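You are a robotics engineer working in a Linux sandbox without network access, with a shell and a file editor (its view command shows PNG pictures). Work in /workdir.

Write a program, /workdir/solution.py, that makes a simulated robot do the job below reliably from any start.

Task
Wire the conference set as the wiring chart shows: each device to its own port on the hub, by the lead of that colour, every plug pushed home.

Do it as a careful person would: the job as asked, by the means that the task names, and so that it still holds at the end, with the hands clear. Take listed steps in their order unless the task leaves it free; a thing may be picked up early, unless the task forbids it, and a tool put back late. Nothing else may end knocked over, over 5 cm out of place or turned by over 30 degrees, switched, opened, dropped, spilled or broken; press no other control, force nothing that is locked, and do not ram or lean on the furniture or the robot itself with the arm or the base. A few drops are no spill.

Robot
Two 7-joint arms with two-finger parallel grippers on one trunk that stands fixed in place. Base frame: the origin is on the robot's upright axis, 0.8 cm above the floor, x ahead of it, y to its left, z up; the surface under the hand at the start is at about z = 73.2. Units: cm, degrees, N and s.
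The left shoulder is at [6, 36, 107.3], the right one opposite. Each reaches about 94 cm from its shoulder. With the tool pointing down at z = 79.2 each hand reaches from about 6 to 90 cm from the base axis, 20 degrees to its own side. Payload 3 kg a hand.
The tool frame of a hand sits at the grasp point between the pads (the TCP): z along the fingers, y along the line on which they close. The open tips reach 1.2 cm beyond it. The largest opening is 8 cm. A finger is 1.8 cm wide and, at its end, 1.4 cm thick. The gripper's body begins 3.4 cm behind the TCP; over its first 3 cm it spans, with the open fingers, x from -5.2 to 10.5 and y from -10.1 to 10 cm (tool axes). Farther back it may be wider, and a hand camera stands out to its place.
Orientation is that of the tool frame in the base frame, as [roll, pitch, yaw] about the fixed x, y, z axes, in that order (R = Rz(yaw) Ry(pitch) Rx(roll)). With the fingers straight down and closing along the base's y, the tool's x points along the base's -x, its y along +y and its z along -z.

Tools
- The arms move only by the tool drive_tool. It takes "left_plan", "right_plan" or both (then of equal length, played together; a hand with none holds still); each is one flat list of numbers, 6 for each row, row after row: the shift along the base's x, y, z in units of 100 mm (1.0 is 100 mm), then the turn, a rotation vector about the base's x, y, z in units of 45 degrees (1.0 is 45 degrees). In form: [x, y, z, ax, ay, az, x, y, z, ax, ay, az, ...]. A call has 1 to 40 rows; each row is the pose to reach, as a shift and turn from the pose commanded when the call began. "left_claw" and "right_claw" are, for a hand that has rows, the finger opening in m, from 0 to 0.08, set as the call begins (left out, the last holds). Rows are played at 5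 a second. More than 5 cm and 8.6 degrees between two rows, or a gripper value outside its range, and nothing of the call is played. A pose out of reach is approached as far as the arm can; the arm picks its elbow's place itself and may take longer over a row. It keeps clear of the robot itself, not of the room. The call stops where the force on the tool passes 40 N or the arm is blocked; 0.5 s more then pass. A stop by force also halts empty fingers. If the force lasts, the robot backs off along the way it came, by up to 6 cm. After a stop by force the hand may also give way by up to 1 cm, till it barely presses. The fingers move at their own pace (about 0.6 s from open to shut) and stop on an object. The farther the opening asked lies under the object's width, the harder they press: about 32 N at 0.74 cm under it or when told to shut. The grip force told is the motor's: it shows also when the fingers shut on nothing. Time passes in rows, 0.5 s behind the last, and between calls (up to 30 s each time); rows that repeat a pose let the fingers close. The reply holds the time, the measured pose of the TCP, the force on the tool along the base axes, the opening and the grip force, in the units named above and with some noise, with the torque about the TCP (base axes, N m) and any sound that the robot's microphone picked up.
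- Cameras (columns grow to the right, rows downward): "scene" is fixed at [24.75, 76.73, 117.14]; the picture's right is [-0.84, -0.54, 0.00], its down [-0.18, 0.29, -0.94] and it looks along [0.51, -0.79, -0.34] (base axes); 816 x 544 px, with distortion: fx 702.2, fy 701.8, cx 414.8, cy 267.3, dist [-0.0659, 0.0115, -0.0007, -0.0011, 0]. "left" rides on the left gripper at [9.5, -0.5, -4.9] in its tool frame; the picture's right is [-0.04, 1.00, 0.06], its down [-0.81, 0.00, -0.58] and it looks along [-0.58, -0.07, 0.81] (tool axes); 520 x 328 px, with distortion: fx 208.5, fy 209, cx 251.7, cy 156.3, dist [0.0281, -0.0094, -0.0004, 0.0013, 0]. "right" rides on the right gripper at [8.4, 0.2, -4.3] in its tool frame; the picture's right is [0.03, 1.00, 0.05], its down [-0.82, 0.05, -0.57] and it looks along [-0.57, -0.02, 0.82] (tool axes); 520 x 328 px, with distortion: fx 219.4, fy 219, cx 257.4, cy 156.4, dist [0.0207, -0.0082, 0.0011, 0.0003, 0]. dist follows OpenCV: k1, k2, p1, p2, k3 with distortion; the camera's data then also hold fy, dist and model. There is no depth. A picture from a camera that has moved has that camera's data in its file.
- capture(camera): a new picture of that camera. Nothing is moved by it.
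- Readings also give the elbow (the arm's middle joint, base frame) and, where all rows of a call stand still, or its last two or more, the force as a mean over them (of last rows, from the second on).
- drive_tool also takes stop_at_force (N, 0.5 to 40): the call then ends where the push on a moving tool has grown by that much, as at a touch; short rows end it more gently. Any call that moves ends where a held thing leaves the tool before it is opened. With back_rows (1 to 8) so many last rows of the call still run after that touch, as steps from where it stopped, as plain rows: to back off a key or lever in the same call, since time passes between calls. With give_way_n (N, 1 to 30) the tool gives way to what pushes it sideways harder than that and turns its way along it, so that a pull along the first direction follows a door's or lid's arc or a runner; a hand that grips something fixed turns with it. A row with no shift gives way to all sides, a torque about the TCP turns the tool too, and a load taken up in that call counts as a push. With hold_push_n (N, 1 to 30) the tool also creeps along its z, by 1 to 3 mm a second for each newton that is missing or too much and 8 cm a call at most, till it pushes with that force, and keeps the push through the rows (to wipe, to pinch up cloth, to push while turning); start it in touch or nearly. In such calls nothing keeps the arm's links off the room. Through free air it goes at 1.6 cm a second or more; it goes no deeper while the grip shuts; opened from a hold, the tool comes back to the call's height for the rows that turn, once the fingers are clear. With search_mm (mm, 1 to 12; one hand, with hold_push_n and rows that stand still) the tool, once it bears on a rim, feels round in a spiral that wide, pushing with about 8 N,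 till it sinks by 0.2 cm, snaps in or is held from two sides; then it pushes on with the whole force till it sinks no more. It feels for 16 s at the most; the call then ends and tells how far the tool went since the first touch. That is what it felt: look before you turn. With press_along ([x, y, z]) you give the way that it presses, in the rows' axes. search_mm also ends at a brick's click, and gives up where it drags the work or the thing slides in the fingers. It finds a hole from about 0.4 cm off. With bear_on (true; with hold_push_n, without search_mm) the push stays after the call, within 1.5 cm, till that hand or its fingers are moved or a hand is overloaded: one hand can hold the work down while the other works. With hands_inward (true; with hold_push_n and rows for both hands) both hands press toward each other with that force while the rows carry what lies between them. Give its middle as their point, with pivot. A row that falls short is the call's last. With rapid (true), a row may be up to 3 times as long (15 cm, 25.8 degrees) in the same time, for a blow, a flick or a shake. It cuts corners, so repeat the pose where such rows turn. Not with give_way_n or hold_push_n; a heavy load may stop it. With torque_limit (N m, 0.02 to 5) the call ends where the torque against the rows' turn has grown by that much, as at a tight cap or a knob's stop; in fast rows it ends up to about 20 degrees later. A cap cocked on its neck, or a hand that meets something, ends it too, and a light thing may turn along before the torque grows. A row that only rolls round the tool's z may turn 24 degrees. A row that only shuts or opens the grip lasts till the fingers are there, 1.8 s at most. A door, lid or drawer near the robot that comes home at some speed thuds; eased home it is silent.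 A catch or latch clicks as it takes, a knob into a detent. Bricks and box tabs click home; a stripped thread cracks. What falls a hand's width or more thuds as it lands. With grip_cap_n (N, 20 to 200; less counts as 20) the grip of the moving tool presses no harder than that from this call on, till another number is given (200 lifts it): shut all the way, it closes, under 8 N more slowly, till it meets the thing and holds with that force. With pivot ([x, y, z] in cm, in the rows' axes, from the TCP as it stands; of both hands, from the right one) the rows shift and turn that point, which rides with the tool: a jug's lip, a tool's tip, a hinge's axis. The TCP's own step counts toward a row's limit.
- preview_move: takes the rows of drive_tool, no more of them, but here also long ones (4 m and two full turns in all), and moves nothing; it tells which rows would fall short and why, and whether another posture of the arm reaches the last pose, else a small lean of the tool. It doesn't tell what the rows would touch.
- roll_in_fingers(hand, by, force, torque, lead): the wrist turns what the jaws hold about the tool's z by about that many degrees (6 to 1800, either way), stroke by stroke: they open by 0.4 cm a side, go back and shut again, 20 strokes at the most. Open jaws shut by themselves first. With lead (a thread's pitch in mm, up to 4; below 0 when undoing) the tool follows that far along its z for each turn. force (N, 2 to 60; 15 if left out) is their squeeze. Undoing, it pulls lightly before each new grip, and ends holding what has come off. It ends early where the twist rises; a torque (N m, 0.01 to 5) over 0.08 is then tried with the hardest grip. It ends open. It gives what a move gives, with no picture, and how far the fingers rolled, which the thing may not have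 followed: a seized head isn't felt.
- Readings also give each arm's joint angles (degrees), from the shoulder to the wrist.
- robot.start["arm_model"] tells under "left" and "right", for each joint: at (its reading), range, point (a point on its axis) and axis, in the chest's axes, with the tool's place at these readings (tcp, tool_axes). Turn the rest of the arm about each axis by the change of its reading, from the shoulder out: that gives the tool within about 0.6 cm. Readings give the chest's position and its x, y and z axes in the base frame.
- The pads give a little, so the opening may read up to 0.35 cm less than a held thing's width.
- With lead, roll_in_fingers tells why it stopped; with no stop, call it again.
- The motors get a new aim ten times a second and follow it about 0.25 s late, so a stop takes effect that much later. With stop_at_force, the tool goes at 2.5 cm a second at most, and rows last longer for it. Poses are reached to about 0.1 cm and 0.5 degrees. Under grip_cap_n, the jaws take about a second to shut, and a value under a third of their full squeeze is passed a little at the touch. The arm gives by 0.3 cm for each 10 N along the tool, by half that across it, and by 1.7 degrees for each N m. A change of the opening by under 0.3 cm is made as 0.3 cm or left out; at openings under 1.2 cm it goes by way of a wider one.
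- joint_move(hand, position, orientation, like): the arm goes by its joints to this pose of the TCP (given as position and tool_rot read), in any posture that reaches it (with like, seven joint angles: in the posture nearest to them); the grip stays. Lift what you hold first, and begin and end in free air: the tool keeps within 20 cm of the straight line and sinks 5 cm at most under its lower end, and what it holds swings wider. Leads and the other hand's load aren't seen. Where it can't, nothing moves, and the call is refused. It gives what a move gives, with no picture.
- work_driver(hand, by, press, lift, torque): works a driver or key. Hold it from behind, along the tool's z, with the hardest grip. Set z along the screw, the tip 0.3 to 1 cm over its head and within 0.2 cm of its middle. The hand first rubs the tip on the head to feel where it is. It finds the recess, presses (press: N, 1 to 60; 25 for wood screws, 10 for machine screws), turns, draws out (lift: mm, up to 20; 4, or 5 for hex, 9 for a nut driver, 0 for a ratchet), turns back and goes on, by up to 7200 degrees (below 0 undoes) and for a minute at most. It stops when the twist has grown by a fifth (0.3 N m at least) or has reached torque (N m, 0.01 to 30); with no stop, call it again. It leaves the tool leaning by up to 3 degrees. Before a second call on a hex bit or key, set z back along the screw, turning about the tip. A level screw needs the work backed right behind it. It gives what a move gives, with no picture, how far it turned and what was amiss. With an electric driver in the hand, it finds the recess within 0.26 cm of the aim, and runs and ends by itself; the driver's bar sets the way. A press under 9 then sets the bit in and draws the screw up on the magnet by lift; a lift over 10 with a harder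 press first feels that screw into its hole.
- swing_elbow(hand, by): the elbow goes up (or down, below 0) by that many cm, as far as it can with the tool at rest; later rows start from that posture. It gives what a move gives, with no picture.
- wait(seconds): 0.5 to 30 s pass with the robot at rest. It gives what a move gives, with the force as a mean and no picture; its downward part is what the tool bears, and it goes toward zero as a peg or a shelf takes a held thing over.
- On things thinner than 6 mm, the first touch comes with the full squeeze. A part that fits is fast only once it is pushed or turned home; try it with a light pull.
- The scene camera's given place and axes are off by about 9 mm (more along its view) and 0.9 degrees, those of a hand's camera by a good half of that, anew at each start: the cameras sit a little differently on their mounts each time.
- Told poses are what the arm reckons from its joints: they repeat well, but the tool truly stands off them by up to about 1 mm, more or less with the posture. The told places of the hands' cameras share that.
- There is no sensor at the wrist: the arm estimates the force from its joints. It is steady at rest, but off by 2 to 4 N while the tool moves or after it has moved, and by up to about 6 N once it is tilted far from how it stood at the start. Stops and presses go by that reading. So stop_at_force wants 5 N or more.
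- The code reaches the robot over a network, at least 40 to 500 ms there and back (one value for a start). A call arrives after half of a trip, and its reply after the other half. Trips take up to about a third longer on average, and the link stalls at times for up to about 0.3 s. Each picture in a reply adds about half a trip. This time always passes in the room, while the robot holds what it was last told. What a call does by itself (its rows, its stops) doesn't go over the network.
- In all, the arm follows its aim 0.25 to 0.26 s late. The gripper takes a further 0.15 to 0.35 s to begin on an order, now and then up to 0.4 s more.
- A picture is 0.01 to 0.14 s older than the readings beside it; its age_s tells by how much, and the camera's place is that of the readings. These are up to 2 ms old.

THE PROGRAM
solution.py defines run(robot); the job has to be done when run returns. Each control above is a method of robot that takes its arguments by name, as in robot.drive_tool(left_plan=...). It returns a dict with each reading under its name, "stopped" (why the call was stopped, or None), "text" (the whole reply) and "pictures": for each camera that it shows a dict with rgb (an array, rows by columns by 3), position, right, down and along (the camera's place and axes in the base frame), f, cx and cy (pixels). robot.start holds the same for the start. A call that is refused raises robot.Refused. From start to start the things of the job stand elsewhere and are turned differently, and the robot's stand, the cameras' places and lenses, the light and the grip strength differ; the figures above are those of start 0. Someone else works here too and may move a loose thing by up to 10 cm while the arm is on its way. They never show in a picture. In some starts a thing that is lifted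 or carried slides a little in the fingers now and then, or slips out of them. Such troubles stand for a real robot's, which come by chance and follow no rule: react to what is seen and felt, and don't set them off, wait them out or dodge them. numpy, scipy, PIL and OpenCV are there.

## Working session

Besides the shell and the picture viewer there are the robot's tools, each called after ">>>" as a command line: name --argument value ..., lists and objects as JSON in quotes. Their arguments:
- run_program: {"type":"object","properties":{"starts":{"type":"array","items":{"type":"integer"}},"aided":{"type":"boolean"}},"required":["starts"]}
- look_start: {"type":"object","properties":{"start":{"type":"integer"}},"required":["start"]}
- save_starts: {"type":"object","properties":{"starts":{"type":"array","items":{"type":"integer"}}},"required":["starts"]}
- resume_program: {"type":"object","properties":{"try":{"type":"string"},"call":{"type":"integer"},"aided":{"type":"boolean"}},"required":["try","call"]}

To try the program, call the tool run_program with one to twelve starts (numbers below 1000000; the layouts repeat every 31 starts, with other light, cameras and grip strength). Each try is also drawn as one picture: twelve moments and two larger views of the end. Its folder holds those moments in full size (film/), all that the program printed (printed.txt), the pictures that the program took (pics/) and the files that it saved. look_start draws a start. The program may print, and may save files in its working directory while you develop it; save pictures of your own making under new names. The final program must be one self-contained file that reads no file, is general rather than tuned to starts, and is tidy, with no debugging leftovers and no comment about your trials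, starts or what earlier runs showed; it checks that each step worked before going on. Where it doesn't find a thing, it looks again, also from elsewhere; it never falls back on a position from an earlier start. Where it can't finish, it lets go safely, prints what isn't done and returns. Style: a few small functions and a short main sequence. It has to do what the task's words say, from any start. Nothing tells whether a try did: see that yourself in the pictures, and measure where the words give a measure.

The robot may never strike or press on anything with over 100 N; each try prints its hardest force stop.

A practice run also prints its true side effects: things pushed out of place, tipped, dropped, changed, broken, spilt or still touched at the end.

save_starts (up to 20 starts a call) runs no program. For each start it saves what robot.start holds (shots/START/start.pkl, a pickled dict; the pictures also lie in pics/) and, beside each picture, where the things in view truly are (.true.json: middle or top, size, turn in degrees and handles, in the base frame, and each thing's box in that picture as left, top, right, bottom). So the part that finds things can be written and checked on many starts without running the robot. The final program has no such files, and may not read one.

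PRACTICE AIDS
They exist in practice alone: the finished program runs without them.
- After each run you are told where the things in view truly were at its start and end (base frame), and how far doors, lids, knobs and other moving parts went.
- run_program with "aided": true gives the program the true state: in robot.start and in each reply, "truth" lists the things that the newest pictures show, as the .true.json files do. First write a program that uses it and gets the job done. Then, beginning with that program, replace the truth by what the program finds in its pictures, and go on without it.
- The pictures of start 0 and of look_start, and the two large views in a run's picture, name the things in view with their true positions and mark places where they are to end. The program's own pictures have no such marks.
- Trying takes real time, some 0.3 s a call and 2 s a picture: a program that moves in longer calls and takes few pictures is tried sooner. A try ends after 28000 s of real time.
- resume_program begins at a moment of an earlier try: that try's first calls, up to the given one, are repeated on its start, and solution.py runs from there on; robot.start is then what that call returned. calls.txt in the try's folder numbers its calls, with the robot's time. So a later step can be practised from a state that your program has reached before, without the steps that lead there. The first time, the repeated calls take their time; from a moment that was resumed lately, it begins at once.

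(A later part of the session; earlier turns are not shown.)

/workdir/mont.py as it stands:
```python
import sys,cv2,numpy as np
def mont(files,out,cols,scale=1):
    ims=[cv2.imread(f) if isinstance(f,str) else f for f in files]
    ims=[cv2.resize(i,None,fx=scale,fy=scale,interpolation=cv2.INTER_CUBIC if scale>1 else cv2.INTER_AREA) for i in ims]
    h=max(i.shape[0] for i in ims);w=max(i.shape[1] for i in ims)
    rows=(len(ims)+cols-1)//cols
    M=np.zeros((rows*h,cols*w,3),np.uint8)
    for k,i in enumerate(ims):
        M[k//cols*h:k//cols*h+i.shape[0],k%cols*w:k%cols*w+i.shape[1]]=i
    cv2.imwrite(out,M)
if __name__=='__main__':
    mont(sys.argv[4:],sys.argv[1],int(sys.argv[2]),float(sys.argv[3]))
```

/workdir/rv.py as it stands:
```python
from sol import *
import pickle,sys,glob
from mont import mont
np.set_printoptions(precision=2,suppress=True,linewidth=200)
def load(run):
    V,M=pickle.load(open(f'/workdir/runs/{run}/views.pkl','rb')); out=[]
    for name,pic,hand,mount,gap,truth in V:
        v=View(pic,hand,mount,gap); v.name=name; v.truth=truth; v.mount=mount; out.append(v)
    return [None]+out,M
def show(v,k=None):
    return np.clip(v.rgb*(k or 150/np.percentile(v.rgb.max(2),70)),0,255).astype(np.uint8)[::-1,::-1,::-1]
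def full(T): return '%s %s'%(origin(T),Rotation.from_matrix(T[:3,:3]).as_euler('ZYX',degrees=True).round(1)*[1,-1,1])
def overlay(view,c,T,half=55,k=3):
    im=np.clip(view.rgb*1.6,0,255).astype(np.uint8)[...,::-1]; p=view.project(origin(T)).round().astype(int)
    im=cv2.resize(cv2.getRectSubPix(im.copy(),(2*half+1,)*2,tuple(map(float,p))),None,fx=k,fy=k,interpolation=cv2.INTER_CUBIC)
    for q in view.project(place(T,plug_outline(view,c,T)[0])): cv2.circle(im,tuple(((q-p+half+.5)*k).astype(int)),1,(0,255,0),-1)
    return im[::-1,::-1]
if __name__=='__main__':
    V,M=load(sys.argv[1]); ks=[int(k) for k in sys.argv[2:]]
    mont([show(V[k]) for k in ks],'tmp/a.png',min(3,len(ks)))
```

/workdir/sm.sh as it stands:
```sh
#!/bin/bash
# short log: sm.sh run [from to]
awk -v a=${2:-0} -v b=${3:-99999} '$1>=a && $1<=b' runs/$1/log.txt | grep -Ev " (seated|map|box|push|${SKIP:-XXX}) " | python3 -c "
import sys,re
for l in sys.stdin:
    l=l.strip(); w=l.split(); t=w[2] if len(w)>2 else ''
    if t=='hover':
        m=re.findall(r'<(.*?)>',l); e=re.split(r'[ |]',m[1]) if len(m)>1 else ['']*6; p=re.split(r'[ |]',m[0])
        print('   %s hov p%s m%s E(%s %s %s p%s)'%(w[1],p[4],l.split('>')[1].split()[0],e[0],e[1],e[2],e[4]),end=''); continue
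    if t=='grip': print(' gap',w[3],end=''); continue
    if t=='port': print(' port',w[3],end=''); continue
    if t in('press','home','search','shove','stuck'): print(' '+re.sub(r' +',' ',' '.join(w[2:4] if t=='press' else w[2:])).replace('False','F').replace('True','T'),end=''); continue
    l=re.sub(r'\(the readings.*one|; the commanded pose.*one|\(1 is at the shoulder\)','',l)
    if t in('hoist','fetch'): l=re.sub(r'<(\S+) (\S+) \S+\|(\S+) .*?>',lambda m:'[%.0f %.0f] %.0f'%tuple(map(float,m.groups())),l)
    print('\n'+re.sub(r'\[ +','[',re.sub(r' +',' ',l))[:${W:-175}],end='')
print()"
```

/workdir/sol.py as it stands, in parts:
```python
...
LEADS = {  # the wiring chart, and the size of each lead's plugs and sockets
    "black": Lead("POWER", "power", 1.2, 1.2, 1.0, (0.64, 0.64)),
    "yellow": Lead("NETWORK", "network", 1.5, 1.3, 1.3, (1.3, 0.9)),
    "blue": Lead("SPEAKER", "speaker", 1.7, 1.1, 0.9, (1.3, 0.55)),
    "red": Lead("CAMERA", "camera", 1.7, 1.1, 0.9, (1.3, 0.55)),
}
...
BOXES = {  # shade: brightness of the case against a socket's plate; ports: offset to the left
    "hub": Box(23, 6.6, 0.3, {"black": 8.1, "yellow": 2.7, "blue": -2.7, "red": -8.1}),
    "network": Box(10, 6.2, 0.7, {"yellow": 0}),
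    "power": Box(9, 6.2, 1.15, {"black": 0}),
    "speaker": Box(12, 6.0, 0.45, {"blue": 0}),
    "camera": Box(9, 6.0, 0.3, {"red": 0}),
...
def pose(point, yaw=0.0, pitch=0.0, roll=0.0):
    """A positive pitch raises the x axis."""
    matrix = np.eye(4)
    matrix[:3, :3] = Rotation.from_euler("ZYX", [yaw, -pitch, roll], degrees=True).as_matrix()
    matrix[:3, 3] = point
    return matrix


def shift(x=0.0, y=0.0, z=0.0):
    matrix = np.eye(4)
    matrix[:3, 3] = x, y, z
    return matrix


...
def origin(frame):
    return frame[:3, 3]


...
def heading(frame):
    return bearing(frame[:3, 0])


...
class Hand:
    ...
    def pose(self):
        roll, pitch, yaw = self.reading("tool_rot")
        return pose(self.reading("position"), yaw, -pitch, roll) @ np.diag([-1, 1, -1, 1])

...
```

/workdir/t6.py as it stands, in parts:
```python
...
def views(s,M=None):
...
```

>>> run_program --starts '[70,79,65,73,75,84,85,89]' --aided true

```text
start 70: the program ran to its end; ended at 1569 s after 836 calls; force stops 0; side effects: none; picture: runs/023_start70/film.png
truly, at the start (base frame, cm): yellow lead middle [79.0, -7.7, 74.0]; yellow plug middle [73.3, 9.1, 74.3], turned 12.0 degrees; yellow plug middle [80.7, -25.4, 74.3], turned -168.0 degrees; black lead middle [71.2, 49.9, 73.9]; black plug middle [76.8, 66.6, 74.3], turned -9.0 degrees; black plug middle [71.1, 32.1, 74.3], turned 171.0 degrees; red lead middle [71.4, 41.8, 74.0]; red plug middle [64.5, 58.6, 74.2], turned 11.0 degrees; red plug middle [70.8, 24.3, 74.2], turned -169.0 degrees; blue lead middle [70.1, -5.9, 73.9]; blue plug middle [65.2, 11.0, 74.2], turned 9.0 degrees; blue plug middle [70.9, -23.4, 74.2], turned -171.0 degrees; camera stand middle [90.9, -13.6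, 80.9], turned -78.0 degrees; speakerphone middle [91.6, -0.3, 76.7], turned -81.0 degrees
truly, at the end (base frame, cm): yellow lead middle [71.0, 29.4, 75.5]; yellow plug middle [81.3, 21.1, 77.1], turned -83.0 degrees; yellow plug middle [78.3, 39.5, 77.1], turned -80.0 degrees; black lead middle [70.4, 38.5, 75.5]; black plug middle [76.0, 53.0, 77.0], turned -82.0 degrees; black plug middle [80.3, 26.4, 77.1], turned -83.0 degrees; red lead middle [76.5, -3.0, 75.6]; red plug middle [86.7, -14.1, 77.0], turned -81.0 degrees; red plug middle [82.9, 10.3, 77.1], turned -80.0 degrees; blue lead middle [74.2, 5.6, 75.1]; blue plug middle [81.9, 15.7, 77.0], turned -81.0 degrees; blue plug middle [84.7, -1.4, 77.0], turned -81.0 degrees; power unit middle [83.0, 54.1, 76.8], turned -81.0 degrees; network box middle [85.1, 40.7, 76.8], turned -81.0 degrees
setback: the blue plug missed its socket in the speaker box
setback: the left hand fell short

start 79: the program ran to its end; ended at 1530 s after 789 calls; force stops 0; side effects: none; picture: runs/023_start79/film.png
truly, at the start (base frame, cm): yellow lead middle [63.9, 5.7, 74.5]; yellow plug middle [55.4, 21.4, 74.9], turned 22.0 degrees; yellow plug middle [68.5, -11.4, 74.9], turned -158.0 degrees; black lead middle [61.1, 51.0, 74.7]; black plug middle [66.8, 67.9, 74.9], turned -7.0 degrees; black plug middle [62.5, 33.2, 74.9], turned 173.0 degrees; red lead middle [59.5, 39.0, 74.5]; red plug middle [50.9, 54.3, 74.8], turned 23.0 degrees; red plug middle [64.4, 22.2, 74.8], turned -157.0 degrees; blue lead middle [64.4, -4.6, 74.6]; blue plug middle [61.2, 12.7, 74.9], turned 5.0 degrees; blue plug middle [62.9, -22.1, 74.8], turned -177.0 degrees; power unit middle [74.4, 59.3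, 77.4], turned -89.0 degrees; network box middle [76.4, 40.9, 77.4], turned -86.0 degrees
truly, at the end (base frame, cm): yellow lead middle [63.0, 31.2, 76.4]; yellow plug middle [71.2, 40.4, 77.6], turned -85.0 degrees; yellow plug middle [72.7, 23.8, 77.6], turned -85.0 degrees; black lead middle [63.7, 43.6, 76.1]; black plug middle [69.5, 58.9, 77.6], turned -85.0 degrees; black plug middle [72.0, 29.3, 77.6], turned -88.0 degrees; red lead middle [67.3, -0.8, 76.0]; red plug middle [75.6, -13.4, 77.7], turned -85.0 degrees; red plug middle [73.4, 13.0, 77.6], turned -84.0 degrees; blue lead middle [64.4, 8.9, 75.7]; blue plug middle [72.9, 18.4, 77.6], turned -85.0 degrees; blue plug middle [74.3, 1.0, 77.6], turned -85.0 degrees; power unit middle [76.6, 59.5, 77.4], turned -85.0 degrees; network box middle [78.1, 41.0, 77.4], turned -85.0 degrees
setback: the left hand fell short
setback: the yellow plug lay on its edge
setback: the yellow plug lay on its edge
setback: the yellow plug lay on its edge

start 65: the program ran to its end; ended at 1538 s after 811 calls; force stops 0; side effects: none; picture: runs/023_start65/film.png
truly, at the start (base frame, cm): yellow lead middle [68.7, -25.7, 74.0]; yellow plug middle [69.5, -7.9, 74.3], turned -9.0 degrees; yellow plug middle [63.8, -42.7, 74.3], turned 171.0 degrees; black lead middle [65.2, 19.0, 74.0]; black plug middle [60.9, 36.7, 74.3], turned 2.0 degrees; black plug middle [65.6, 1.3, 74.3], turned -179.0 degrees; red lead middle [63.5, 19.5, 74.1]; red plug middle [67.8, 36.2, 74.2], turned -13.0 degrees; red plug middle [55.6, 3.7, 74.2], turned 166.0 degrees; blue lead middle [60.1, -22.8, 73.9]; blue plug middle [58.2, -5.2, 74.2], turned -1.0 degrees; blue plug middle [57.6, -40.1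, 74.2], turned 179.0 degrees; camera stand middle [78.4, -34.8, 80.9], turned -91.0 degrees; speakerphone middle [80.2, -22.1, 76.7], turned -89.0 degrees; network box middle [80.0, 17.9, 76.8], turned -89.0 degrees; power unit middle [79.4, 30.2, 76.8], turned -87.0 degrees
truly, at the end (base frame, cm): yellow lead middle [65.6, 9.8, 75.2]; yellow plug middle [75.4, 18.1, 77.1], turned -92.0 degrees; yellow plug middle [74.8, 1.3, 77.1], turned -92.0 degrees; black lead middle [67.6, 18.7, 75.0]; black plug middle [74.9, 6.8, 77.1], turned -94.0 degrees; black plug middle [75.6, 30.4, 77.0], turned -92.0 degrees; red lead middle [66.0, -21.7, 75.5]; red plug middle [74.3, -9.5, 77.1], turned -91.0 degrees; red plug middle [73.2, -34.5, 77.1], turned -92.0 degrees; blue lead middle [65.0, -12.6, 75.2]; blue plug middle [74.5, -4.1, 77.0], turned -92.0 degrees; blue plug middle [73.8, -21.8, 77.0], turned -93.0 degrees; camera stand middle [80.4, -34.8, 80.9], turned -92.0 degrees; power unit middle [82.8, 30.1, 76.8], turned -92.0 degrees; speakerphone middle [80.9, -22.1, 76.7], turned -92.0 degrees; network box middle [82.3, 17.8, 76.8], turned -92.0 degrees
setback: the left hand met something or lost what it held
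setback: the left hand met something or lost what it held
setback: the left hand met something or lost what it held
setback: the left hand met something or lost what it held
setback: the right hand met something or lost what it held
setback: the left hand met something or lost what it held

start 73: the program ran to its end; ended at 1446 s after 832 calls; force stops 0; side effects: none; picture: runs/023_start73/film.png
truly, at the start (base frame, cm): yellow lead middle [64.0, -26.9, 73.8]; yellow plug middle [65.8, -9.5, 74.2], turned -11.0 degrees; yellow plug middle [57.5, -43.0, 74.2], turned 163.0 degrees; black lead middle [74.0, 27.0, 73.8]; black plug middle [80.0, 43.1, 74.2], turned -24.0 degrees; black plug middle [65.6, 11.8, 74.2], turned 164.0 degrees; red lead middle [73.8, 15.5, 73.8]; red plug middle [76.2, 32.6, 74.1], turned -13.0 degrees; red plug middle [67.4, -0.6, 74.1], turned 165.0 degrees; blue lead middle [69.7, -17.4, 73.8]; blue plug middle [73.3, 0.0, 74.1], turned -24.0 degrees; blue plug middle [62.2, -33.2, 74.1], turned 160.0 degrees; camera stand middle [73.2, -39.8, 80.8], turned -87.0 degrees; network box middle [83.3, 12.9, 76.7], turned -102.0 degrees; speakerphone middle [77.1, -26.3, 76.6], turned -103.0 degrees; power unit middle [88.6, 27.4, 76.7], turned -105.0 degrees
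truly, at the end (base frame, cm): yellow lead middle [68.8, 7.1, 75.0]; yellow plug middle [75.7, -3.1, 76.9], turned -104.0 degrees; yellow plug middle [79.2, 13.7, 76.9], turned -101.0 degrees; black lead middle [72.5, 16.8, 75.3]; black plug middle [81.9, 28.6, 76.9], turned -101.0 degrees; black plug middle [76.6, 2.2, 76.9], turned -103.0 degrees; red lead middle [62.8, -24.2, 75.2]; red plug middle [73.4, -13.7, 76.9], turned -100.0 degrees; red plug middle [66.8, -38.2, 76.8], turned -104.0 degrees; blue lead middle [64.3, -15.2, 75.0]; blue plug middle [71.1, -25.1, 77.0], turned -102.0 degrees; blue plug middle [74.4, -8.5, 76.9], turned -99.0 degrees; camera stand middle [74.1, -39.8, 80.8], turned -102.0 degrees; speakerphone middle [78.0, -26.5, 76.6], turned -101.0 degrees; power unit middle [88.9, 27.2, 76.7], turned -101.0 degrees; desk calendar middle [100.5, -57.7, 80.1], turned -74.0 degrees
setback: the right hand fell short
not done: the red lead is not pushed home in the camera box

start 75: the program ran to its end; ended at 1242 s after 706 calls; force stops 0; side effects: none; picture: runs/023_start75/film.png
truly, at the start (base frame, cm): yellow lead middle [75.6, -16.5, 73.8]; yellow plug middle [70.9, 0.9, 74.2], turned 3.0 degrees; yellow plug middle [76.8, -34.2, 74.2], turned -171.0 degrees; black lead middle [57.3, 31.1, 73.9]; black plug middle [48.7, 46.5, 74.2], turned 22.0 degrees; black plug middle [61.5, 14.1, 74.2], turned -160.0 degrees; red lead middle [62.3, 24.9, 73.9]; red plug middle [51.7, 39.1, 74.2], turned 28.0 degrees; red plug middle [69.3, 8.8, 74.1], turned -150.0 degrees; blue lead middle [67.0, -16.2, 73.8]; blue plug middle [59.6, -0.3, 74.1], turned 18.0 degrees; blue plug middle [70.3, -33.5, 74.1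], turned -162.0 degrees; network box middle [73.5, 32.6, 76.7], turned -78.0 degrees; speakerphone middle [82.5, -6.8, 76.6], turned -72.0 degrees; power unit middle [71.5, 49.3, 76.7], turned -88.0 degrees; camera stand middle [86.4, -19.3, 80.8], turned -78.0 degrees
truly, at the end (base frame, cm): yellow lead middle [62.4, 21.5, 74.9]; yellow plug middle [72.9, 14.9, 76.9], turned -80.0 degrees; yellow plug middle [69.3, 31.7, 76.9], turned -78.0 degrees; black lead middle [62.4, 32.7, 75.4]; black plug middle [65.6, 47.9, 76.9], turned -78.0 degrees; black plug middle [71.7, 20.1, 76.9], turned -80.0 degrees; red lead middle [70.3, -9.9, 75.2]; red plug middle [80.2, -20.6, 77.0], turned -78.0 degrees; red plug middle [75.0, 4.1, 77.0], turned -75.0 degrees; blue lead middle [66.7, -1.2, 74.9]; blue plug middle [73.8, 9.5, 76.9], turned -78.0 degrees; blue plug middle [77.5, -7.9, 76.9], turned -78.0 degrees; power unit middle [72.6, 49.4, 76.7], turned -78.0 degrees; network box middle [76.1, 33.1, 76.7], turned -78.0 degrees

start 84: the program ran to its end; ended at 1554 s after 833 calls; force stops 6, the hardest at 46 N; side effects: none; picture: runs/023_start84/film.png
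truly, at the start (base frame, cm): yellow lead middle [72.6, -14.2, 75.3]; yellow plug middle [69.0, 3.3, 75.6], turned 5.0 degrees; yellow plug middle [72.0, -31.9, 75.6], turned -175.0 degrees; black lead middle [57.2, 20.7, 75.2]; black plug middle [54.0, 38.0, 75.6], turned 4.0 degrees; black plug middle [56.3, 3.2, 75.6], turned -176.0 degrees; red lead middle [68.0, 28.8, 75.2]; red plug middle [64.6, 46.0, 75.5], turned 4.0 degrees; red plug middle [67.2, 11.2, 75.5], turned -176.0 degrees; blue lead middle [66.5, -15.7, 75.2]; blue plug middle [62.3, 1.4, 75.5], turned 7.0 degrees; blue plug middle [66.4, -33.3, 75.5], turned -173.0 degrees; speakerphone middle [85.8, -10.0, 78.0], turned -85.0 degrees; camera stand middle [85.7, -24.8, 82.2], turned -113.0 degrees; conference hub middle [81.6, 9.7, 78.3], turned -94.0 degrees; power unit middle [79.3, 43.5, 78.1], turned -100.0 degrees
truly, at the end (base frame, cm): yellow lead middle [67.4, 20.4, 76.5]; yellow plug middle [77.0, 12.0, 78.4], turned -87.0 degrees; yellow plug middle [75.4, 29.7, 78.3], turned -84.0 degrees; black lead middle [67.9, 29.5, 76.7]; black plug middle [74.1, 42.8, 78.3], turned -86.0 degrees; black plug middle [76.4, 17.3, 78.3], turned -86.0 degrees; red lead middle [70.7, -10.5, 76.6]; red plug middle [77.8, 1.0, 78.3], turned -82.0 degrees; red plug middle [79.1, -22.0, 78.3], turned -112.0 degrees; blue lead middle [68.8, -3.1, 76.4]; blue plug middle [77.2, 6.5, 78.3], turned -87.0 degrees; blue plug middle [78.6, -11.2, 78.3], turned -83.0 degrees; power unit middle [81.2, 43.4, 78.1], turned -85.0 degrees; camera stand middle [85.7, -24.8, 82.2], turned -113.0 degrees; network box middle [82.4, 30.3, 78.1], turned -85.0 degrees
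setback: the right hand met something or lost what it held
setback: the right hand met something or lost what it held
setback: the right hand met something or lost what it held
setback: the right hand met something or lost what it held
setback: the right hand met something or lost what it held

start 85: the program ran to its end; ended at 1734 s after 858 calls; force stops 2, the hardest at 40 N; side effects: none; picture: runs/023_start85/film.png
truly, at the start (base frame, cm): yellow lead middle [65.9, -26.3, 73.3]; yellow plug middle [68.8, -8.7, 73.7], turned -16.0 degrees; yellow plug middle [59.1, -42.7, 73.7], turned 164.0 degrees; black lead middle [63.1, 11.9, 73.3]; black plug middle [57.5, 28.6, 73.6], turned 12.0 degrees; black plug middle [64.6, -5.6, 73.6], turned -168.0 degrees; red lead middle [73.9, 19.7, 73.3]; red plug middle [70.5, 36.9, 73.6], turned 6.0 degrees; red plug middle [74.1, 2.1, 73.6], turned -174.0 degrees; blue lead middle [61.4, -15.3, 73.3]; blue plug middle [60.2, 2.2, 73.6], turned -3.0 degrees; blue plug middle [58.5, -32.7, 73.6], turned 177.0 degrees; speakerphone middle [85.1, -23.8, 76.0], turned -89.0 degrees; conference hub middle [83.1, -4.2, 76.4], turned -93.0 degrees; camera stand middle [84.7, -42.0, 80.2], turned -77.0 degrees; network box middle [84.2, 16.7, 76.2], turned -89.0 degrees
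truly, at the end (base frame, cm): yellow lead middle [68.4, 7.4, 75.1]; yellow plug middle [77.9, -1.6, 76.4], turned 91.0 degrees; yellow plug middle [77.4, 16.5, 76.4], turned 92.0 degrees; black lead middle [69.8, 16.7, 74.8]; black plug middle [76.9, 29.8, 76.4], turned -89.0 degrees; black plug middle [77.5, 3.8, 76.4], turned -90.0 degrees; red lead middle [72.0, -28.3, 75.1]; red plug middle [78.0, -42.9, 76.4], turned -82.0 degrees; red plug middle [77.8, -12.6, 76.4], turned -84.0 degrees; blue lead middle [68.7, -15.7, 74.5]; blue plug middle [77.8, -7.0, 76.4], turned -89.0 degrees; blue plug middle [78.1, -23.9, 76.4], turned -88.0 degrees; camera stand middle [85.0, -41.8, 80.2], turned -81.0 degrees; power unit middle [84.0, 29.9, 76.2], turned -89.0 degrees
setback: the right hand fell short
setback: the blue plug missed its socket in the hub box
setback: the hub box is not where it was

start 89: the program ran to its end; ended at 2015 s after 1059 calls; force stops 2, the hardest at 40 N; side effects: none; picture: runs/023_start89/film.png
truly, at the start (base frame, cm): yellow lead middle [63.9, 2.5, 74.6]; yellow plug middle [58.9, 19.6, 75.0], turned 10.0 degrees; yellow plug middle [64.8, -15.2, 75.0], turned -170.0 degrees; black lead middle [62.1, 27.5, 74.6]; black plug middle [58.6, 44.8, 74.9], turned 5.0 degrees; black plug middle [61.6, 10.0, 75.0], turned -175.0 degrees; red lead middle [73.0, 28.7, 74.6]; red plug middle [71.4, 46.1, 74.9], turned 3.0 degrees; red plug middle [73.0, 11.3, 74.9], turned -177.0 degrees; blue lead middle [75.0, -16.3, 74.6]; blue plug middle [70.7, 0.7, 74.9], turned 7.0 degrees; blue plug middle [75.1, -33.9, 74.9], turned -173.0 degrees; network box middle [80.6, 35.1, 77.5], turned -80.0 degrees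; speakerphone middle [83.5, -4.7, 77.3], turned -82.0 degrees
truly, at the end (base frame, cm): yellow lead middle [68.1, 25.7, 75.7]; yellow plug middle [77.6, 18.5, 77.7], turned -87.0 degrees; yellow plug middle [76.4, 34.8, 77.7], turned -84.0 degrees; black lead middle [68.6, 36.3, 76.3]; black plug middle [75.1, 49.7, 77.7], turned -89.0 degrees; black plug middle [77.0, 23.9, 77.7], turned -86.0 degrees; red lead middle [73.2, -6.8, 76.5]; red plug middle [78.2, 7.7, 77.7], turned -84.0 degrees; red plug middle [80.1, -20.6, 77.7], turned -92.0 degrees; blue lead middle [70.1, 3.5, 75.6]; blue plug middle [79.1, -4.8, 77.7], turned -89.0 degrees; blue plug middle [77.8, 12.9, 77.7], turned -81.0 degrees; power unit middle [82.1, 50.1, 77.5], turned -86.0 degrees; network box middle [83.2, 35.3, 77.5], turned -86.0 degrees; camera stand middle [87.3, -20.5, 81.5], turned -89.0 degrees
setback: the black plug missed its socket in the hub box
setback: the black plug missed its socket in the hub box
setback: the black plug missed its socket in the hub box
setback: the black plug missed its socket in the hub box
setback: the hub box is not where it was
```

```bash
cd /workdir && cat > chk.py <<'E'
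from rv import *
for run in sys.argv[1:]:
    run=run.strip('/').split('/')[-1]
    V,M=pickle.load(open(f'runs/{run}/views.pkl','rb')); B={};P={};B0={}
    for k,v in enumerate(V):
        for t in v[5] or []:
            for n in BOXES:
                if n in t['name'] and 'yaw' in t:
                    B[n]=pose((*t['centre'][:2],t['foot_top_z'][0]),t['yaw']+90)@shift(-5.5); B0.setdefault(n,B[n])
    T=[t for v in V[-4:] for t in v[5] or [] if 'plug' in t['name']]
    out=run[4:]+':'
    for n,b in BOXES.items():
        for c,y in b.ports.items():
            S=B[n]@shift(-1.5,y,3.4)
            E=[inv(S)@pose(t['centre'],t['yaw']+90,t['tilt']-90) for t in T if c in t['name']]
            e=min(E,key=lambda E:norm(origin(E))) if E else None
            out+=' %s%s '%(c[:3],n[0].upper())+('%.2f'%(origin(e)[0]+(1-LEADS[c].tip)/2) if e is not None and norm(origin(e))<2 else 'NONE')
    out+=' | '+' '.join('%.1f/%d'%(norm(origin(B[n]@shift(5.5)-B0[n]@shift(5.5))),heading(inv(B0[n])@B[n])) for n in BOXES)
    print(out)
E
python3 chk.py runs/023_* runs/018_start{41,43,52,61}; for s in 73 84; do SKIP="loose" ./sm.sh 023_start$s; done
```

```text
start65: blaH 0.01 yelH -0.05 bluH 0.04 redH 0.03 yelN -0.06 blaP -0.21 bluS -0.06 redC -0.16 | 0.6/0 2.3/-2 3.4/-5 0.7/-2 2.0/0
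start70: blaH -0.02 yelH -0.01 bluH -0.06 redH 0.08 yelN -0.05 blaP -0.09 bluS -0.04 redC -0.13 | 4.8/3 0.7/-8 1.8/-8 0.1/0 3.0/-2
start73: blaH 0.00 yelH -0.02 bluH -0.06 redH -0.05 yelN 0.03 blaP -0.14 bluS 0.01 redC -0.42 | 0.7/0 2.6/1 0.4/4 0.9/2 0.9/-15
start75: blaH -0.06 yelH -0.12 bluH -0.16 redH -0.11 yelN -0.09 blaP -0.16 bluS -0.11 redC -0.21 | 1.3/-2 2.6/0 1.1/10 2.0/-6 0.9/0
start79: blaH -0.01 yelH 0.06 bluH -0.01 redH 0.02 yelN -0.08 blaP -0.13 bluS -0.08 redC 0.02 | 0.1/0 1.7/0 2.2/3 1.2/3 1.7/0
start84: blaH -0.12 yelH -0.13 bluH -0.21 redH -0.09 yelN -0.18 blaP -0.13 bluS -0.02 redC -0.12 | 2.6/9 0.1/0 1.9/14 0.3/3 0.0/0
start85: blaH -0.16 yelH -0.01 bluH 0.00 redH -0.10 yelN -0.05 blaP -0.10 bluS -0.05 redC -0.04 | 1.7/4 0.1/0 3.2/-5 0.1/0 0.4/-4
start89: blaH -0.15 yelH -0.08 bluH -0.07 redH -0.03 yelN 0.03 blaP -0.01 bluS -0.16 redC -0.15 | 2.1/-5 2.6/-5 1.7/-2 2.8/-4 0.5/5
start41: blaH -0.05 yelH -0.06 bluH -0.03 redH -0.09 yelN 0.00 blaP -0.14 bluS -0.08 redC -0.08 | 0.1/0 2.6/0 2.0/11 0.1/0 0.2/0
start43: blaH -0.16 yelH 0.02 bluH 0.04 redH -0.04 yelN -0.17 blaP -0.12 bluS 0.03 redC 0.03 | 0.1/0 2.1/-5 2.8/-2 2.2/1 1.8/-2
start52: blaH -0.13 yelH -0.02 bluH -0.03 redH -0.06 yelN -0.02 blaP -0.18 bluS -0.03 redC -0.01 | 3.6/0 2.5/-6 1.2/-10 2.1/-1 1.6/5
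start61: blaH -0.20 yelH -0.06 bluH -0.18 redH 0.09 yelN 0.01 blaP -0.04 bluS -0.03 redC 0.06 | 0.3/-1 2.3/2 0.1/0 0.1/0 1.2/-10

279 #38 fetch red [15 4] -93 to [12 7] -93 right 1.30 [-4. -1.] gap 0.30
321 #42 hoist red [11 7] -98 to [7 -28] -90 left 1.45   #43 hov p-3.4 m0.91 E(0.08 -0.06 0.03 p-3.4) gap 1.62
343 #43 unwind left [-53. 21. 79. 104. 37. 64. -92.]
344 #43 unwound [-56. 27. 84. 104. 30. 61. -88.] None
378 #47 hoist black [11 15] -98 to [9 12] -90 left 1.45   #48 hov p3.9 m0.90 E(0.15 -0.05 0.02 p3.9) gap 1.08   #53 hov p3.6 m0.92 E(0.10 -0.12 0.01 p3.6) gap 1.08 port hub press -0.06 home [ 0.05 -0.07 -0.1 ] 15.52 T   #59 hov p4.8 m0.95 E(-0.05 -0.06 0.05 p4.8) gap 1.08 port power press 0.40 home [-0.13 0.05 0.04] 17.55 T
551 #64 fetch yellow [14 -40] -97 to [13 -38] -47 right 1.30 [-4. -0.] gap 0.30
591 #68 hoist yellow [12 -39] -64 to [7 24] 100 right 1.95   #69 hov p-3.4 m0.94 E(0.22 -0.10 0.07 p-3.4) gap 1.41
625 #69 unwind right [137. -2. -131. 107. 54. 73. -100.]
625 #69 unwound [137. -2. -131. 107. 54. 73. -100.] None
632 #69 EVENT ['(row 8: joint 1 at its end ; short by 1.0 cm and 1.0 degrees)'] None <8.39 16.54 23.90|99.9 28.7 -0.1>
632 #69 SETBACK the right hand fell short
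657 #69 unwind right [112. -14. -126. 119. -14. 53. -6.]
661 #69 unwound [-14. 9. -2. 119. 0. 52. -16.] None
675 #73 hoist yellow [12 -3] 70 to [13 4] -80 left 1.95   #74 hov p-7.8 m0.94 E(-0.12 0.02 0.17 p-7.8) gap 1.41
706 #74 unwind left [100. -55. -86. 96. 4. 76. -82.]
706 #74 unwound [100. -55. -86. 96. 4. 76. -82.] None
728 #74 unwind left [97. -27. -105. 119. -31. 58. 8.]
732 #74 unwound [-12. 8. -1. 120. 0. 52. -13.] None   #79 hov p-5.6 m0.94 E(0.13 -0.11 0.01 p-3.6) gap 1.44 port hub press 0.00 home [-0.01 -0.03 -0.01] 10.43 T   #85 hov p-6.8 m0.89 E(-0.05 0.02 0.01 p-4.8) gap 1.44 port network press -0.19 home [ 0.2 0.05 -0.03] 11.87 T
862 #90 hoist red [7 -28] -88 to [5 4] -100 left 1.45   #91 hov p-3.9 m0.89 E(0.12 -0.09 0.05 p-3.9) gap 1.62
929 #95 hoist blue [12 -29] -90 to [9 -2] 90 right 1.45   #96 hov p-2.8 m0.93 E(0.23 0.04 0.03 p-2.8) gap 1.62
960 #96 unwind right [107. 15. -140. 120. 62. 100. -120.]
960 #96 unwound [107. 15. -140. 120. 62. 100. -120.] None
982 #96 unwind right [94. -31. -103. 117. -36. 61. 9.]
986 #96 unwound [-14. 9. -1. 119. -0. 52. -16.] None   #101 hov p-4.3 m0.93 E(0.10 -0.06 -0.04 p-1.3) gap 1.62 port hub press -0.26 home [ 0.26 0.02 -0.01] 10.02 T
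1056 #106 fetch blue [8 -29] -106 to [12 -32] -56 right 1.30 [-4. 0.] gap 0.30   #111 hov p-3.5 m0.92 E(0.22 -0.03 0.04 p-3.5) gap 1.62 port speaker press -0.22 home [ 0.2 -0.08 -0.02] 9.23 T
1156 #116 hoist red [5 4] -100 to [7 -28] -90 left 1.45   #117 hov p-0.8 m0.93 E(0.12 -0.13 -0.03 p-0.8) gap 1.62
1178 #117 unwind left [-56. 32. 88. 105. 23. 59. -84.]
1179 #117 unwound [-56. 27. 85. 104. 29. 61. -88.] None
1214 #121 hoist red [8 8] 80 to [7 -8] 90 right 1.45   #122 hov p-5.2 m0.90 E(-0.02 -0.15 0.07 p-5.2) gap 1.62   #127 hov p-5.4 m0.86 E(-0.04 -0.07 0.08 p-5.4) gap 1.62 port hub press 0.20 home [0.22 0.04 0.05] 16.85 T   #133 hov p-2.4 m0.89 E(0.26 -0.03 -0.00 p-2.4) gap 1.62 port camera press -0.05 home [ 0.55 -0.22 0.11] 20.91 F stuck T press -0.54 home [ 0.5 -0.2 0.01] 9.27 F stuck T press -0.46 home [ 0.58 -0.38 -0.04] 23.04 F stuck T
1442 #138 loose

123 #24 EVENT [] stopped in row 2 (left hand): the force on the tool passed its limit at 40 N <23.83 33.44 5.07|-0.4 26.8 -0.4>
256 #38 hoist red [14 2] -86 to [5 -32] -100 left 1.45   #39 hov p-5.3 m0.93 E(-0.10 -0.02 0.09 p-5.3) gap 1.62
315 #43 hoist black [2 -5] -91 to [9 8] -90 left 1.45   #44 hov p0.5 m0.94 E(0.07 -0.02 -0.05 p0.5) gap 1.05   #49 hov p0.3 m0.91 E(0.11 -0.00 -0.06 p0.3) gap 1.08 port hub press -0.03 home [ 0.03 -0.02 -0.06] 9.38 T   #55 hov p1.5 m0.93 E(0.16 -0.02 -0.03 p1.5) gap 1.08 port power press 0.16 home [-0.15 -0.2 0.04] 11.64 T
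492 #60 fetch yellow [15 -41] -89 to [14 -41] -39 right 1.30 [-4. -0.] gap 0.30
535 #64 fetch yellow [14 -42] -57 to [16 -40] -32 right 1.30 [-4. -1.] gap 0.27
578 #68 fetch yellow [15 -6] 79 to [16 -12] 29 left 1.30 [-4. 0.] gap 0.30
622 #72 hoist yellow [16 -12] 34 to [7 4] -90 left 1.45   #73 hov p-5.4 m0.98 E(0.00 0.05 0.00 p-3.4) gap 1.41
656 #73 unwind left [76. -54. -80. 104. 5. 83. -85.]
656 #73 unwound [78. -61. -77. 104. -2. 83. -80.] None
679 #73 unwind left [99. -24. -116. 113. -25. 59. -5.]
683 #73 unwound [-19. 11. -3. 114. 0. 55. -22.] None   #78 hov p-10.2 m0.94 E(-0.13 -0.01 0.11 p-7.2) gap 1.41 port hub press 0.26 home [-0.25 -0.08 -0.07] 11.21 T   #84 hov p-5.6 m0.89 E(0.01 0.04 0.09 p-5.6) gap 1.41 port network press -0.02 home [ 0.03 -0.02 -0.02] 8.32 T
817 #89 hoist red [5 -32] -93 to [5 4] -100 left 1.45   #90 hov p-6.1 m0.93 E(-0.08 0.00 0.11 p-6.1) gap 1.59
889 #94 fetch blue [8 -7] 91 to [14 -10] 11 right 1.45 [-0. 0.]   #95 hov p-2.4 m0.94 E(0.05 -0.04 -0.01 p-2.4) gap 1.62   #100 hov p-3.3 m0.94 E(0.06 0.02 0.04 p-3.3) gap 1.62 port hub press 0.14 home [-0.13 -0.08 -0.01] 12.22 T   #106 hov p-2.0 m0.93 E(0.18 -0.02 0.01 p-2.0) gap 1.62 port speaker press 0.18 home [-0.19 0.06 0. ] 11.76 T
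1036 #111 hoist red [5 4] -103 to [7 -32] -90 left 1.45   #112 hov p-5.6 m0.92 E(-0.04 -0.00 0.10 p-5.6) gap 1.62
1059 #112 unwind left [-86. 22. 108. 114. 28. 54. -79.]
1065 #112 unwound [69. -8. -54. 113. 45. 62. -89.] None
1091 #113 unwind left [46. 40. -79. 111. 42. 68. -50.]
1094 #113 unwound [-20. 11. -2. 113. 0. 56. -22.] None
1107 #116 hoist red [9 3] 77 to [7 -6] 90 right 1.45   #117 hov p-3.1 m0.94 E(0.13 -0.01 0.01 p-3.1) gap 1.62
1133 #117 unwind right [-80. 52. 95. 98. 7. 77. -84.]
1134 #117 unwound [-80. 52. 95. 98. 7. 77. -84.] None   #122 hov p-4.7 m0.94 E(0.13 0.03 -0.04 p-2.7) gap 1.62 port hub press 0.05 home [-0.05 0. -0. ] 9.06 T   #128 hov p-0.8 m0.86 E(0.07 0.01 -0.02 p-0.8) gap 1.62
1249 #128 EVENT [] stopped in row 21 (right hand): the force on the tool passed its limit at 44 N <22.75 -25.01 6.34|-28.6 15.2 -0.3>
1249 #128 SETBACK the right hand met something or lost what it held   #133 hov p-2.7 m0.93 E(0.10 -0.00 0.02 p-2.7) gap 1.62
1303 #133 EVENT [] stopped in row 21 (right hand): the force on the tool passed its limit at 42 N <22.75 -24.96 6.31|-28.5 15.0 -0.8>
1303 #133 SETBACK the right hand met something or lost what it held   #138 hov p-2.9 m0.92 E(0.11 -0.03 0.02 p-2.9) gap 1.62
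1356 #138 EVENT [] stopped in row 21 (right hand): the force on the tool passed its limit at 43 N <22.72 -24.98 6.34|-28.6 15.2 -0.4>
1356 #138 SETBACK the right hand met something or lost what it held   #143 hov p-1.7 m0.90 E(0.12 0.03 0.00 p-1.7) gap 1.62
1410 #143 EVENT [] stopped in row 21 (right hand): the force on the tool passed its limit at 46 N <22.76 -24.98 6.35|-28.7 15.3 -0.6>
1410 #143 SETBACK the right hand met something or lost what it held   #148 hov p-2.3 m0.87 E(0.12 -0.03 0.01 p-2.3) gap 1.62
1464 #148 EVENT [] stopped in row 21 (right hand): the force on the tool passed its limit at 43 N <22.71 -24.93 6.33|-28.7 15.4 -0.8>
1464 #148 SETBACK the right hand met something or lost what it held   #153 hov p-1.8 m0.87 E(0.05 -0.01 0.01 p-1.8) gap 1.62 port camera press 0.17 home [-0.15 0.08 -0.01] 9.72 T
1550 #158 loose
```

```bash
cd /workdir && for s in 85 89; do SKIP="loose|unwind|unwound" ./sm.sh 023_start$s | sed 's/ E([^)]*)//g'; done
```

```text
182 #28 EVENT [] stopped in row 2 (right hand): the force on the tool passed its limit at 40 N <22.21 -0.29 4.38|-1.5 26.4 -0.6>
236 #32 EVENT [] stopped in row 2 (right hand): the force on the tool passed its limit at 40 N <22.90 -38.59 4.66|1.4 27.1 0.4>
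260 #38 fetch red [17 41] 92 to [14 38] 42 left 1.30 [-4. 0.] gap 0.30
306 #42 hoist red [14 38] 56 to [5 -18] -110 left 1.45   #43 hov p-5.7 m0.95 gap 1.62
378 #47 hoist black [4 33] 99 to [9 12] -90 left 1.45   #48 hov p2.2 m0.92 gap 1.07
485 #57 hoist black [8 47] 101 to [7 14] -90 left 1.45   #58 hov p-0.1 m0.91 gap 1.08   #63 hov p-1.1 m0.91 gap 1.10 port hub press -0.04 home [ 0.04 -0.05 -0.01] 9.46 T   #69 hov p2.5 m0.94 gap 1.09 port power press 0.23 home [-0.23 -0.08 0.09] 9.60 T
684 #74 hoist red [5 -17] -106 to [13 6] -90 left 1.45   #75 hov p-9.7 m0.94 gap 1.64
755 #79 hoist yellow [4 -38] -107 to [7 24] 100 right 1.45   #80 hov p-4.2 m0.94 gap 1.44
801 #80 EVENT ['(row 10: joint 1 at its end ; short by 1.5 cm and 2.0 degrees)'] None <7.96 17.72 21.40|99.8 31.2 -0.1>
801 #80 SETBACK the right hand fell short
840 #84 hoist yellow [12 -10] 21 to [5 14] -100 left 1.45   #85 hov p-5.6 m0.96 gap 1.44   #90 hov p-3.3 m0.84 gap 1.44 port hub press -0.01 home [ 0.01 -0.01 -0.01] 8.23 T
975 #95 fetch yellow [9 33] 78 to [14 32] 28 left 1.95 [-0. 0.]   #96 hov p-1.8 m0.98 gap 1.41   #101 hov p-5.8 m0.97 gap 1.43 port network press 0.35 home [-0.04 -0.06 -0.03] 20.33 T   #107 hov p-6.1 m0.92 gap 1.62 port hub press 0.21 home [ 0.67 -0.14 -0. ] 15.65 F stuck T press -0.58 home [ 0.58 -0.13 -0.02] 1.72 F stuck F
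1143 #108 SETBACK the blue plug missed its socket in the hub box   #113 hov p-6.5 m0.91 gap 1.62 port hub port hub port hub   #125 hov p-5.3 m0.94 gap 1.62 port hub press 0.17 home [-0.17 -0.01 -0. ] 15.26 T   #131 hov p-3.9 m0.92 gap 1.62 port speaker press -0.00 home [ 0. 0.03 -0.02] 10.02 T
1404 #136 hoist red [13 5] -92 to [7 -18] -90 left 1.45   #137 hov p-8.8 m0.93 gap 1.62
1471 #141 hoist red [6 17] 99 to [7 -4] 90 right 1.45   #142 hov p-4.6 m0.87 gap 1.62
1540 #146 hoist red [7 -4] 90 to [7 -4] 100 right 1.45   #147 hov p-4.5 m0.92 gap 1.62   #152 hov p-2.5 m0.91 gap 1.62 port hub press 0.10 home [-0.1 0. -0.01] 12.84 T   #158 hov p-3.7 m0.92 gap 1.62 port camera press 0.04 home [-0.05 0.05 -0. ] 9.84 T
1729 #163 loose

206 #28 EVENT [] stopped in row 2 (left hand): the force on the tool passed its limit at 40 N <21.98 0.28 4.70|1.9 26.9 0.2>
286 #32 EVENT [] stopped in row 2 (right hand): the force on the tool passed its limit at 40 N <23.62 -35.71 4.49|-1.4 26.8 -0.4>
309 #38 fetch red [19 -4] -87 to [16 -1] -7 left 1.30 [-6. -3.] gap 0.26
364 #42 hoist red [5 4] 166 to [13 -26] -90 left 1.95   #43 hov p-4.6 m0.83 gap 1.62
437 #47 hoist black [7 31] 91 to [7 44] 100 left 1.45   #48 hov p-0.2 m0.93 gap 1.05   #53 hov p-0.1 m0.92 gap 1.05 port hub press -0.56 home [ 0.52 0.32 -0.02] 11.68 F stuck F
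555 #54 SETBACK the black plug missed its socket in the hub box   #59 hov p0.3 m0.93 gap 1.05 port hub press -0.66 home [ 0.61 0.35 -0.07] 11.04 F stuck F
639 #60 SETBACK the black plug missed its socket in the hub box   #65 hov p1.1 m0.90 gap 1.05 port hub press -0.60 home [ 0.59 0.09 -0.17] 11.91 F stuck F
721 #66 SETBACK the black plug missed its socket in the hub box
753 #70 fetch black [15 8] -51 to [13 9] -51 left 1.30 [4. 0.] gap 0.24   #75 hov p0.6 m0.91 gap 1.05 port hub press -0.70 home [0.68 0.18 0. ] 9.64 F stuck F
844 #76 SETBACK the black plug missed its socket in the hub box   #81 hov p0.3 m0.93 gap 1.05 port hub port hub port hub
976 #92 hoist black [13 8] -28 to [5 -36] -100 left 1.45   #93 hov p1.3 m0.91 gap 1.05
1044 #97 hoist yellow [5 7] 89 to [7 2] -90 left 1.45   #98 hov p-11.3 m0.94 gap 1.41   #103 hov p-8.0 m0.90 gap 1.43 port hub press 0.14 home [-0.14 -0.06 0.03] 13.49 T   #109 hov p-9.1 m0.89 gap 1.43 port network press 0.56 home [-0.24 -0.05 -0.02] 19.06 T
1257 #114 hoist black [5 -36] -92 to [5 4] -100 left 1.45   #115 hov p0.2 m0.88 gap 1.09
1332 #119 hoist red [13 -25] -91 to [11 -4] -100 left 1.45   #120 hov p-16.7 m0.92 gap 1.62
1404 #124 hoist blue [18 -49] -85 to [5 -4] 100 right 1.45   #125 hov p-3.4 m0.94 gap 1.60
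1479 #129 fetch blue [5 -4] 100 to [16 -7] 20 right 1.45 [-0. 0.]   #130 hov p2.1 m0.83 gap 1.62   #135 hov p-8.4 m0.95 gap 1.60 port hub press -0.01 home [ 0.01 -0.03 0.04] 9.01 T
1585 #140 fetch blue [10 -30] -106 to [12 -31] -56 left 1.45 [-0. 0.]   #141 hov p-6.7 m0.93 gap 1.60   #146 hov p-3.4 m0.93 gap 1.60 port speaker press 0.05 home [-0.05 0.01 -0.03] 12.00 T
1694 #151 hoist red [11 -4] -98 to [7 -36] -90 left 1.45   #152 hov p-22.8 m0.85 gap 1.63   #157 hov p-8.8 m0.91 gap 1.60 port hub press 0.56 home [-0.12 -0.05 -0.01] 17.06 T   #163 hov p-4.2 m0.91 gap 1.60 port camera press 0.36 home [-0.02 -0.27 -0.01] 14.69 T   #169 hov p-0.3 m0.92 gap 1.09 port hub press 0.08 home [-0.07 -0.06 0. ] 12.69 T   #175 hov p-0.0 m0.95 gap 1.05 port power press 0.32 home [-0.17 -0.07 0.09] 20.40 T
2010 #180 loose
```

```bash
cd /workdir && for s in 70 79 65; do SKIP="loose|unwind|unwound" ./sm.sh 023_start$s | sed 's/ E([^)]*)//g; s/ home \[[^]]*\]//g'; done
```

```text
295 #38 hoist red [14 7] -88 to [5 -30] -100 left 1.45   #39 hov p-7.2 m0.90 gap 1.64
355 #43 fetch black [16 15] -107 to [12 19] -107 left 1.30 [-4. 1.] gap 0.31
398 #47 hoist black [12 19] -101 to [7 8] -90 left 1.45   #48 hov p0.9 m0.94 gap 1.08   #53 hov p0.5 m0.94 gap 1.08 port hub press -0.16 10.32 T   #59 hov p0.4 m0.92 gap 1.10 port power press 0.11 13.63 T
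582 #64 hoist yellow [16 -44] -85 to [5 6] 100 right 1.45   #65 hov p-3.2 m0.94 gap 1.44
652 #69 hoist yellow [10 -29] -91 to [7 4] -90 left 1.45   #70 hov p-10.1 m0.95 gap 1.46   #75 hov p-7.4 m0.92 gap 1.44 port hub press 0.45 16.24 T   #81 hov p-7.7 m0.89 gap 1.46 port network press 0.08 13.99 T
845 #86 hoist red [5 -30] -95 to [5 4] -100 left 1.45   #87 hov p-8.6 m0.91 gap 1.64
915 #91 fetch blue [6 -5] 90 to [14 -8] 10 right 1.45 [-0. -0.]   #92 hov p-2.1 m0.95 gap 1.64   #97 hov p-2.6 m0.93 gap 1.64 port hub press 0.09 7.89 T   #103 hov p-1.7 m0.92 gap 1.64 port speaker press 0.48 32.79 F stuck F
1058 #104 SETBACK the blue plug missed its socket in the speaker box   #109 hov p-1.9 m0.92 gap 1.64 port speaker press 0.02 8.98 T
1150 #114 hoist red [5 4] -98 to [7 -30] -90 left 1.45   #115 hov p-7.8 m0.88 gap 1.64
1187 #115 EVENT ['(row 12: joint 1 at its end ; short by 1.4 cm and 1.0 degrees)'] None <6.98 -25.12 18.66|-90.0 23.9 -0.0>
1187 #115 SETBACK the left hand fell short
1228 #119 hoist red [5 4] -130 to [7 -30] -90 left 1.45   #120 hov p-8.0 m0.86 gap 1.64
1292 #124 hoist red [7 -30] -85 to [7 -6] 90 right 1.45   #125 hov p-4.0 m0.92 gap 1.64
1365 #129 fetch red [7 -6] 91 to [8 -20] 11 right 1.45 [-0. 0.]   #130 hov p-4.0 m0.92 gap 1.64   #135 hov p-10.2 m0.94 gap 1.64 port hub press -0.05 8.57 T
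1466 #140 fetch red [6 -34] -111 to [13 -38] -61 right 1.30 [4. -1.] gap 0.29   #145 hov p-1.6 m0.92 gap 1.64 port camera press 0.01 13.05 T
1565 #150 loose

294 #38 hoist red [4 35] 108 to [7 -46] -90 left 1.45   #39 hov p-4.2 m0.93 gap 1.62
337 #39 EVENT ['(row 4: joint 1 at its end ; short by 0.3 cm and 0.0 degrees)'] None <7.10 -34.96 27.16|-90.0 28.2 -0.4>
337 #39 SETBACK the left hand fell short
379 #43 hoist red [4 -7] -76 to [5 -16] 100 right 1.45   #44 hov p-6.6 m0.93 gap 1.64
459 #48 hoist black [13 11] -112 to [9 8] -90 left 1.45   #49 hov p1.4 m0.89 gap 1.10   #54 hov p1.5 m0.90 gap 1.08 port hub press -0.05 13.78 T   #60 hov p1.5 m0.90 gap 1.10 port power press 0.19 13.32 T
652 #65 hoist yellow [6 1] 107 to [5 8] 110 right 1.45   #66 hov p-7.6 m0.90 gap 1.44
716 #70 fetch yellow [18 -23] -59 to [16 -24] -34 left 1.30 [4. 0.] gap 0.31   #75 hov p-2.6 m0.93 gap 1.44 port hub press 0.31 13.64 T
855 #85 haul yellow <1.55 9.15 1.30|-39.5 8.0 0.0> left gap 0.31
928 #94 haul yellow <1.57 11.02 1.30|-45.0 8.0 0.0> left gap 0.25   #99 hov p-13.7 m0.88 gap 1.24
1005 #99 SETBACK the yellow plug lay on its edge   #104 hov p-5.4 m0.84 gap 1.24
1048 #104 SETBACK the yellow plug lay on its edge   #109 hov p1.4 m0.52 gap 1.24
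1093 #109 SETBACK the yellow plug lay on its edge   #114 hov p-6.0 m0.94 gap 1.44 port network press 0.38 24.77 T   #120 hov p-4.7 m0.92 gap 1.62 port hub press 0.05 12.85 T
1246 #125 fetch blue [10 -34] -80 to [14 -33] -54 left 1.95 [-0. 0.]   #126 hov p-4.6 m0.91 gap 1.58   #131 hov p-3.0 m0.88 gap 1.62 port speaker press 0.30 9.68 T
1362 #136 fetch red [5 -16] 100 to [13 -20] 20 right 1.45 [-0. 0.]   #137 hov p1.4 m0.83 gap 1.62   #142 hov p-4.2 m0.95 gap 1.62 port hub press -0.06 10.09 T   #148 hov p-5.9 m0.93 gap 1.62 port camera press 0.17 16.55 T
1526 #153 loose

296 #38 hoist red [4 4] -100 to [5 -28] -100 left 1.45   #39 hov p-1.8 m0.92 gap 1.62
356 #43 hoist black [8 38] 91 to [5 8] -100 left 1.45   #44 hov p1.1 m0.93 gap 1.07   #49 hov p-0.1 m0.91 gap 1.10 port hub press 0.20 17.44 T   #55 hov p1.1 m0.93 gap 1.07 port power press 0.11 16.31 T
554 #60 hoist yellow [14 -41] -96 to [5 26] 110 right 1.45   #61 hov p-0.7 m0.93 gap 1.45
631 #65 hoist yellow [5 26] 109 to [5 26] 110 right 1.45   #66 hov p-6.1 m0.95 gap 1.45
697 #70 fetch yellow [15 -7] -81 to [16 0] -31 left 1.30 [4. -1.]
707 #70 SETBACK the left hand met something or lost what it held
723 #74 fetch yellow [15 -7] -79 to [16 0] -29 left 1.30 [4. -1.]
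736 #74 SETBACK the left hand met something or lost what it held
752 #78 fetch yellow [15 -7] -81 to [16 0] -31 left 1.30 [4. -1.]
764 #78 SETBACK the left hand met something or lost what it held
780 #82 fetch yellow [15 -8] -78 to [16 -6] -28 left 1.30 [4. -1.]
793 #82 SETBACK the left hand met something or lost what it held
809 #86 fetch yellow [16 -8] -80 to [16 -6] -30 right 1.30 [4. -2.]
819 #86 SETBACK the right hand met something or lost what it held
834 #90 fetch yellow [16 -7] -80 to [16 -6] -30 left 1.30 [4. -1.]
844 #90 SETBACK the left hand met something or lost what it held
860 #94 hoist yellow [5 26] 111 to [7 26] 90 right 1.45   #95 hov p-7.7 m0.95 gap 1.45
921 #99 hoist yellow [7 25] 96 to [5 10] -100 left 1.45   #100 hov p-4.3 m0.96 gap 1.45
996 #104 hoist red [5 -28] -99 to [11 4] -100 left 1.45   #105 hov p-7.1 m0.90 gap 1.62   #110 hov p-3.2 m0.92 gap 1.62 port hub press -0.09 16.10 T   #116 hov p-2.7 m0.91 gap 1.62 port speaker press 0.10 8.79 T
1179 #121 hoist red [11 4] -100 to [5 -28] -100 left 1.45   #122 hov p-8.2 m0.92 gap 1.65
1239 #126 hoist red [12 7] 71 to [7 -4] 90 right 1.45   #127 hov p-4.6 m0.94 gap 1.62   #132 hov p-7.1 m0.92 gap 1.62 port hub press -0.02 11.39 T   #138 hov p-1.7 m0.89 gap 1.62 port camera press 0.07 8.43 T   #144 hov p-6.7 m0.89 gap 1.45 port hub press 0.14 15.75 T   #150 hov p-4.6 m0.94 gap 1.45 port network press 0.00 13.72 T
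1533 #155 loose
```

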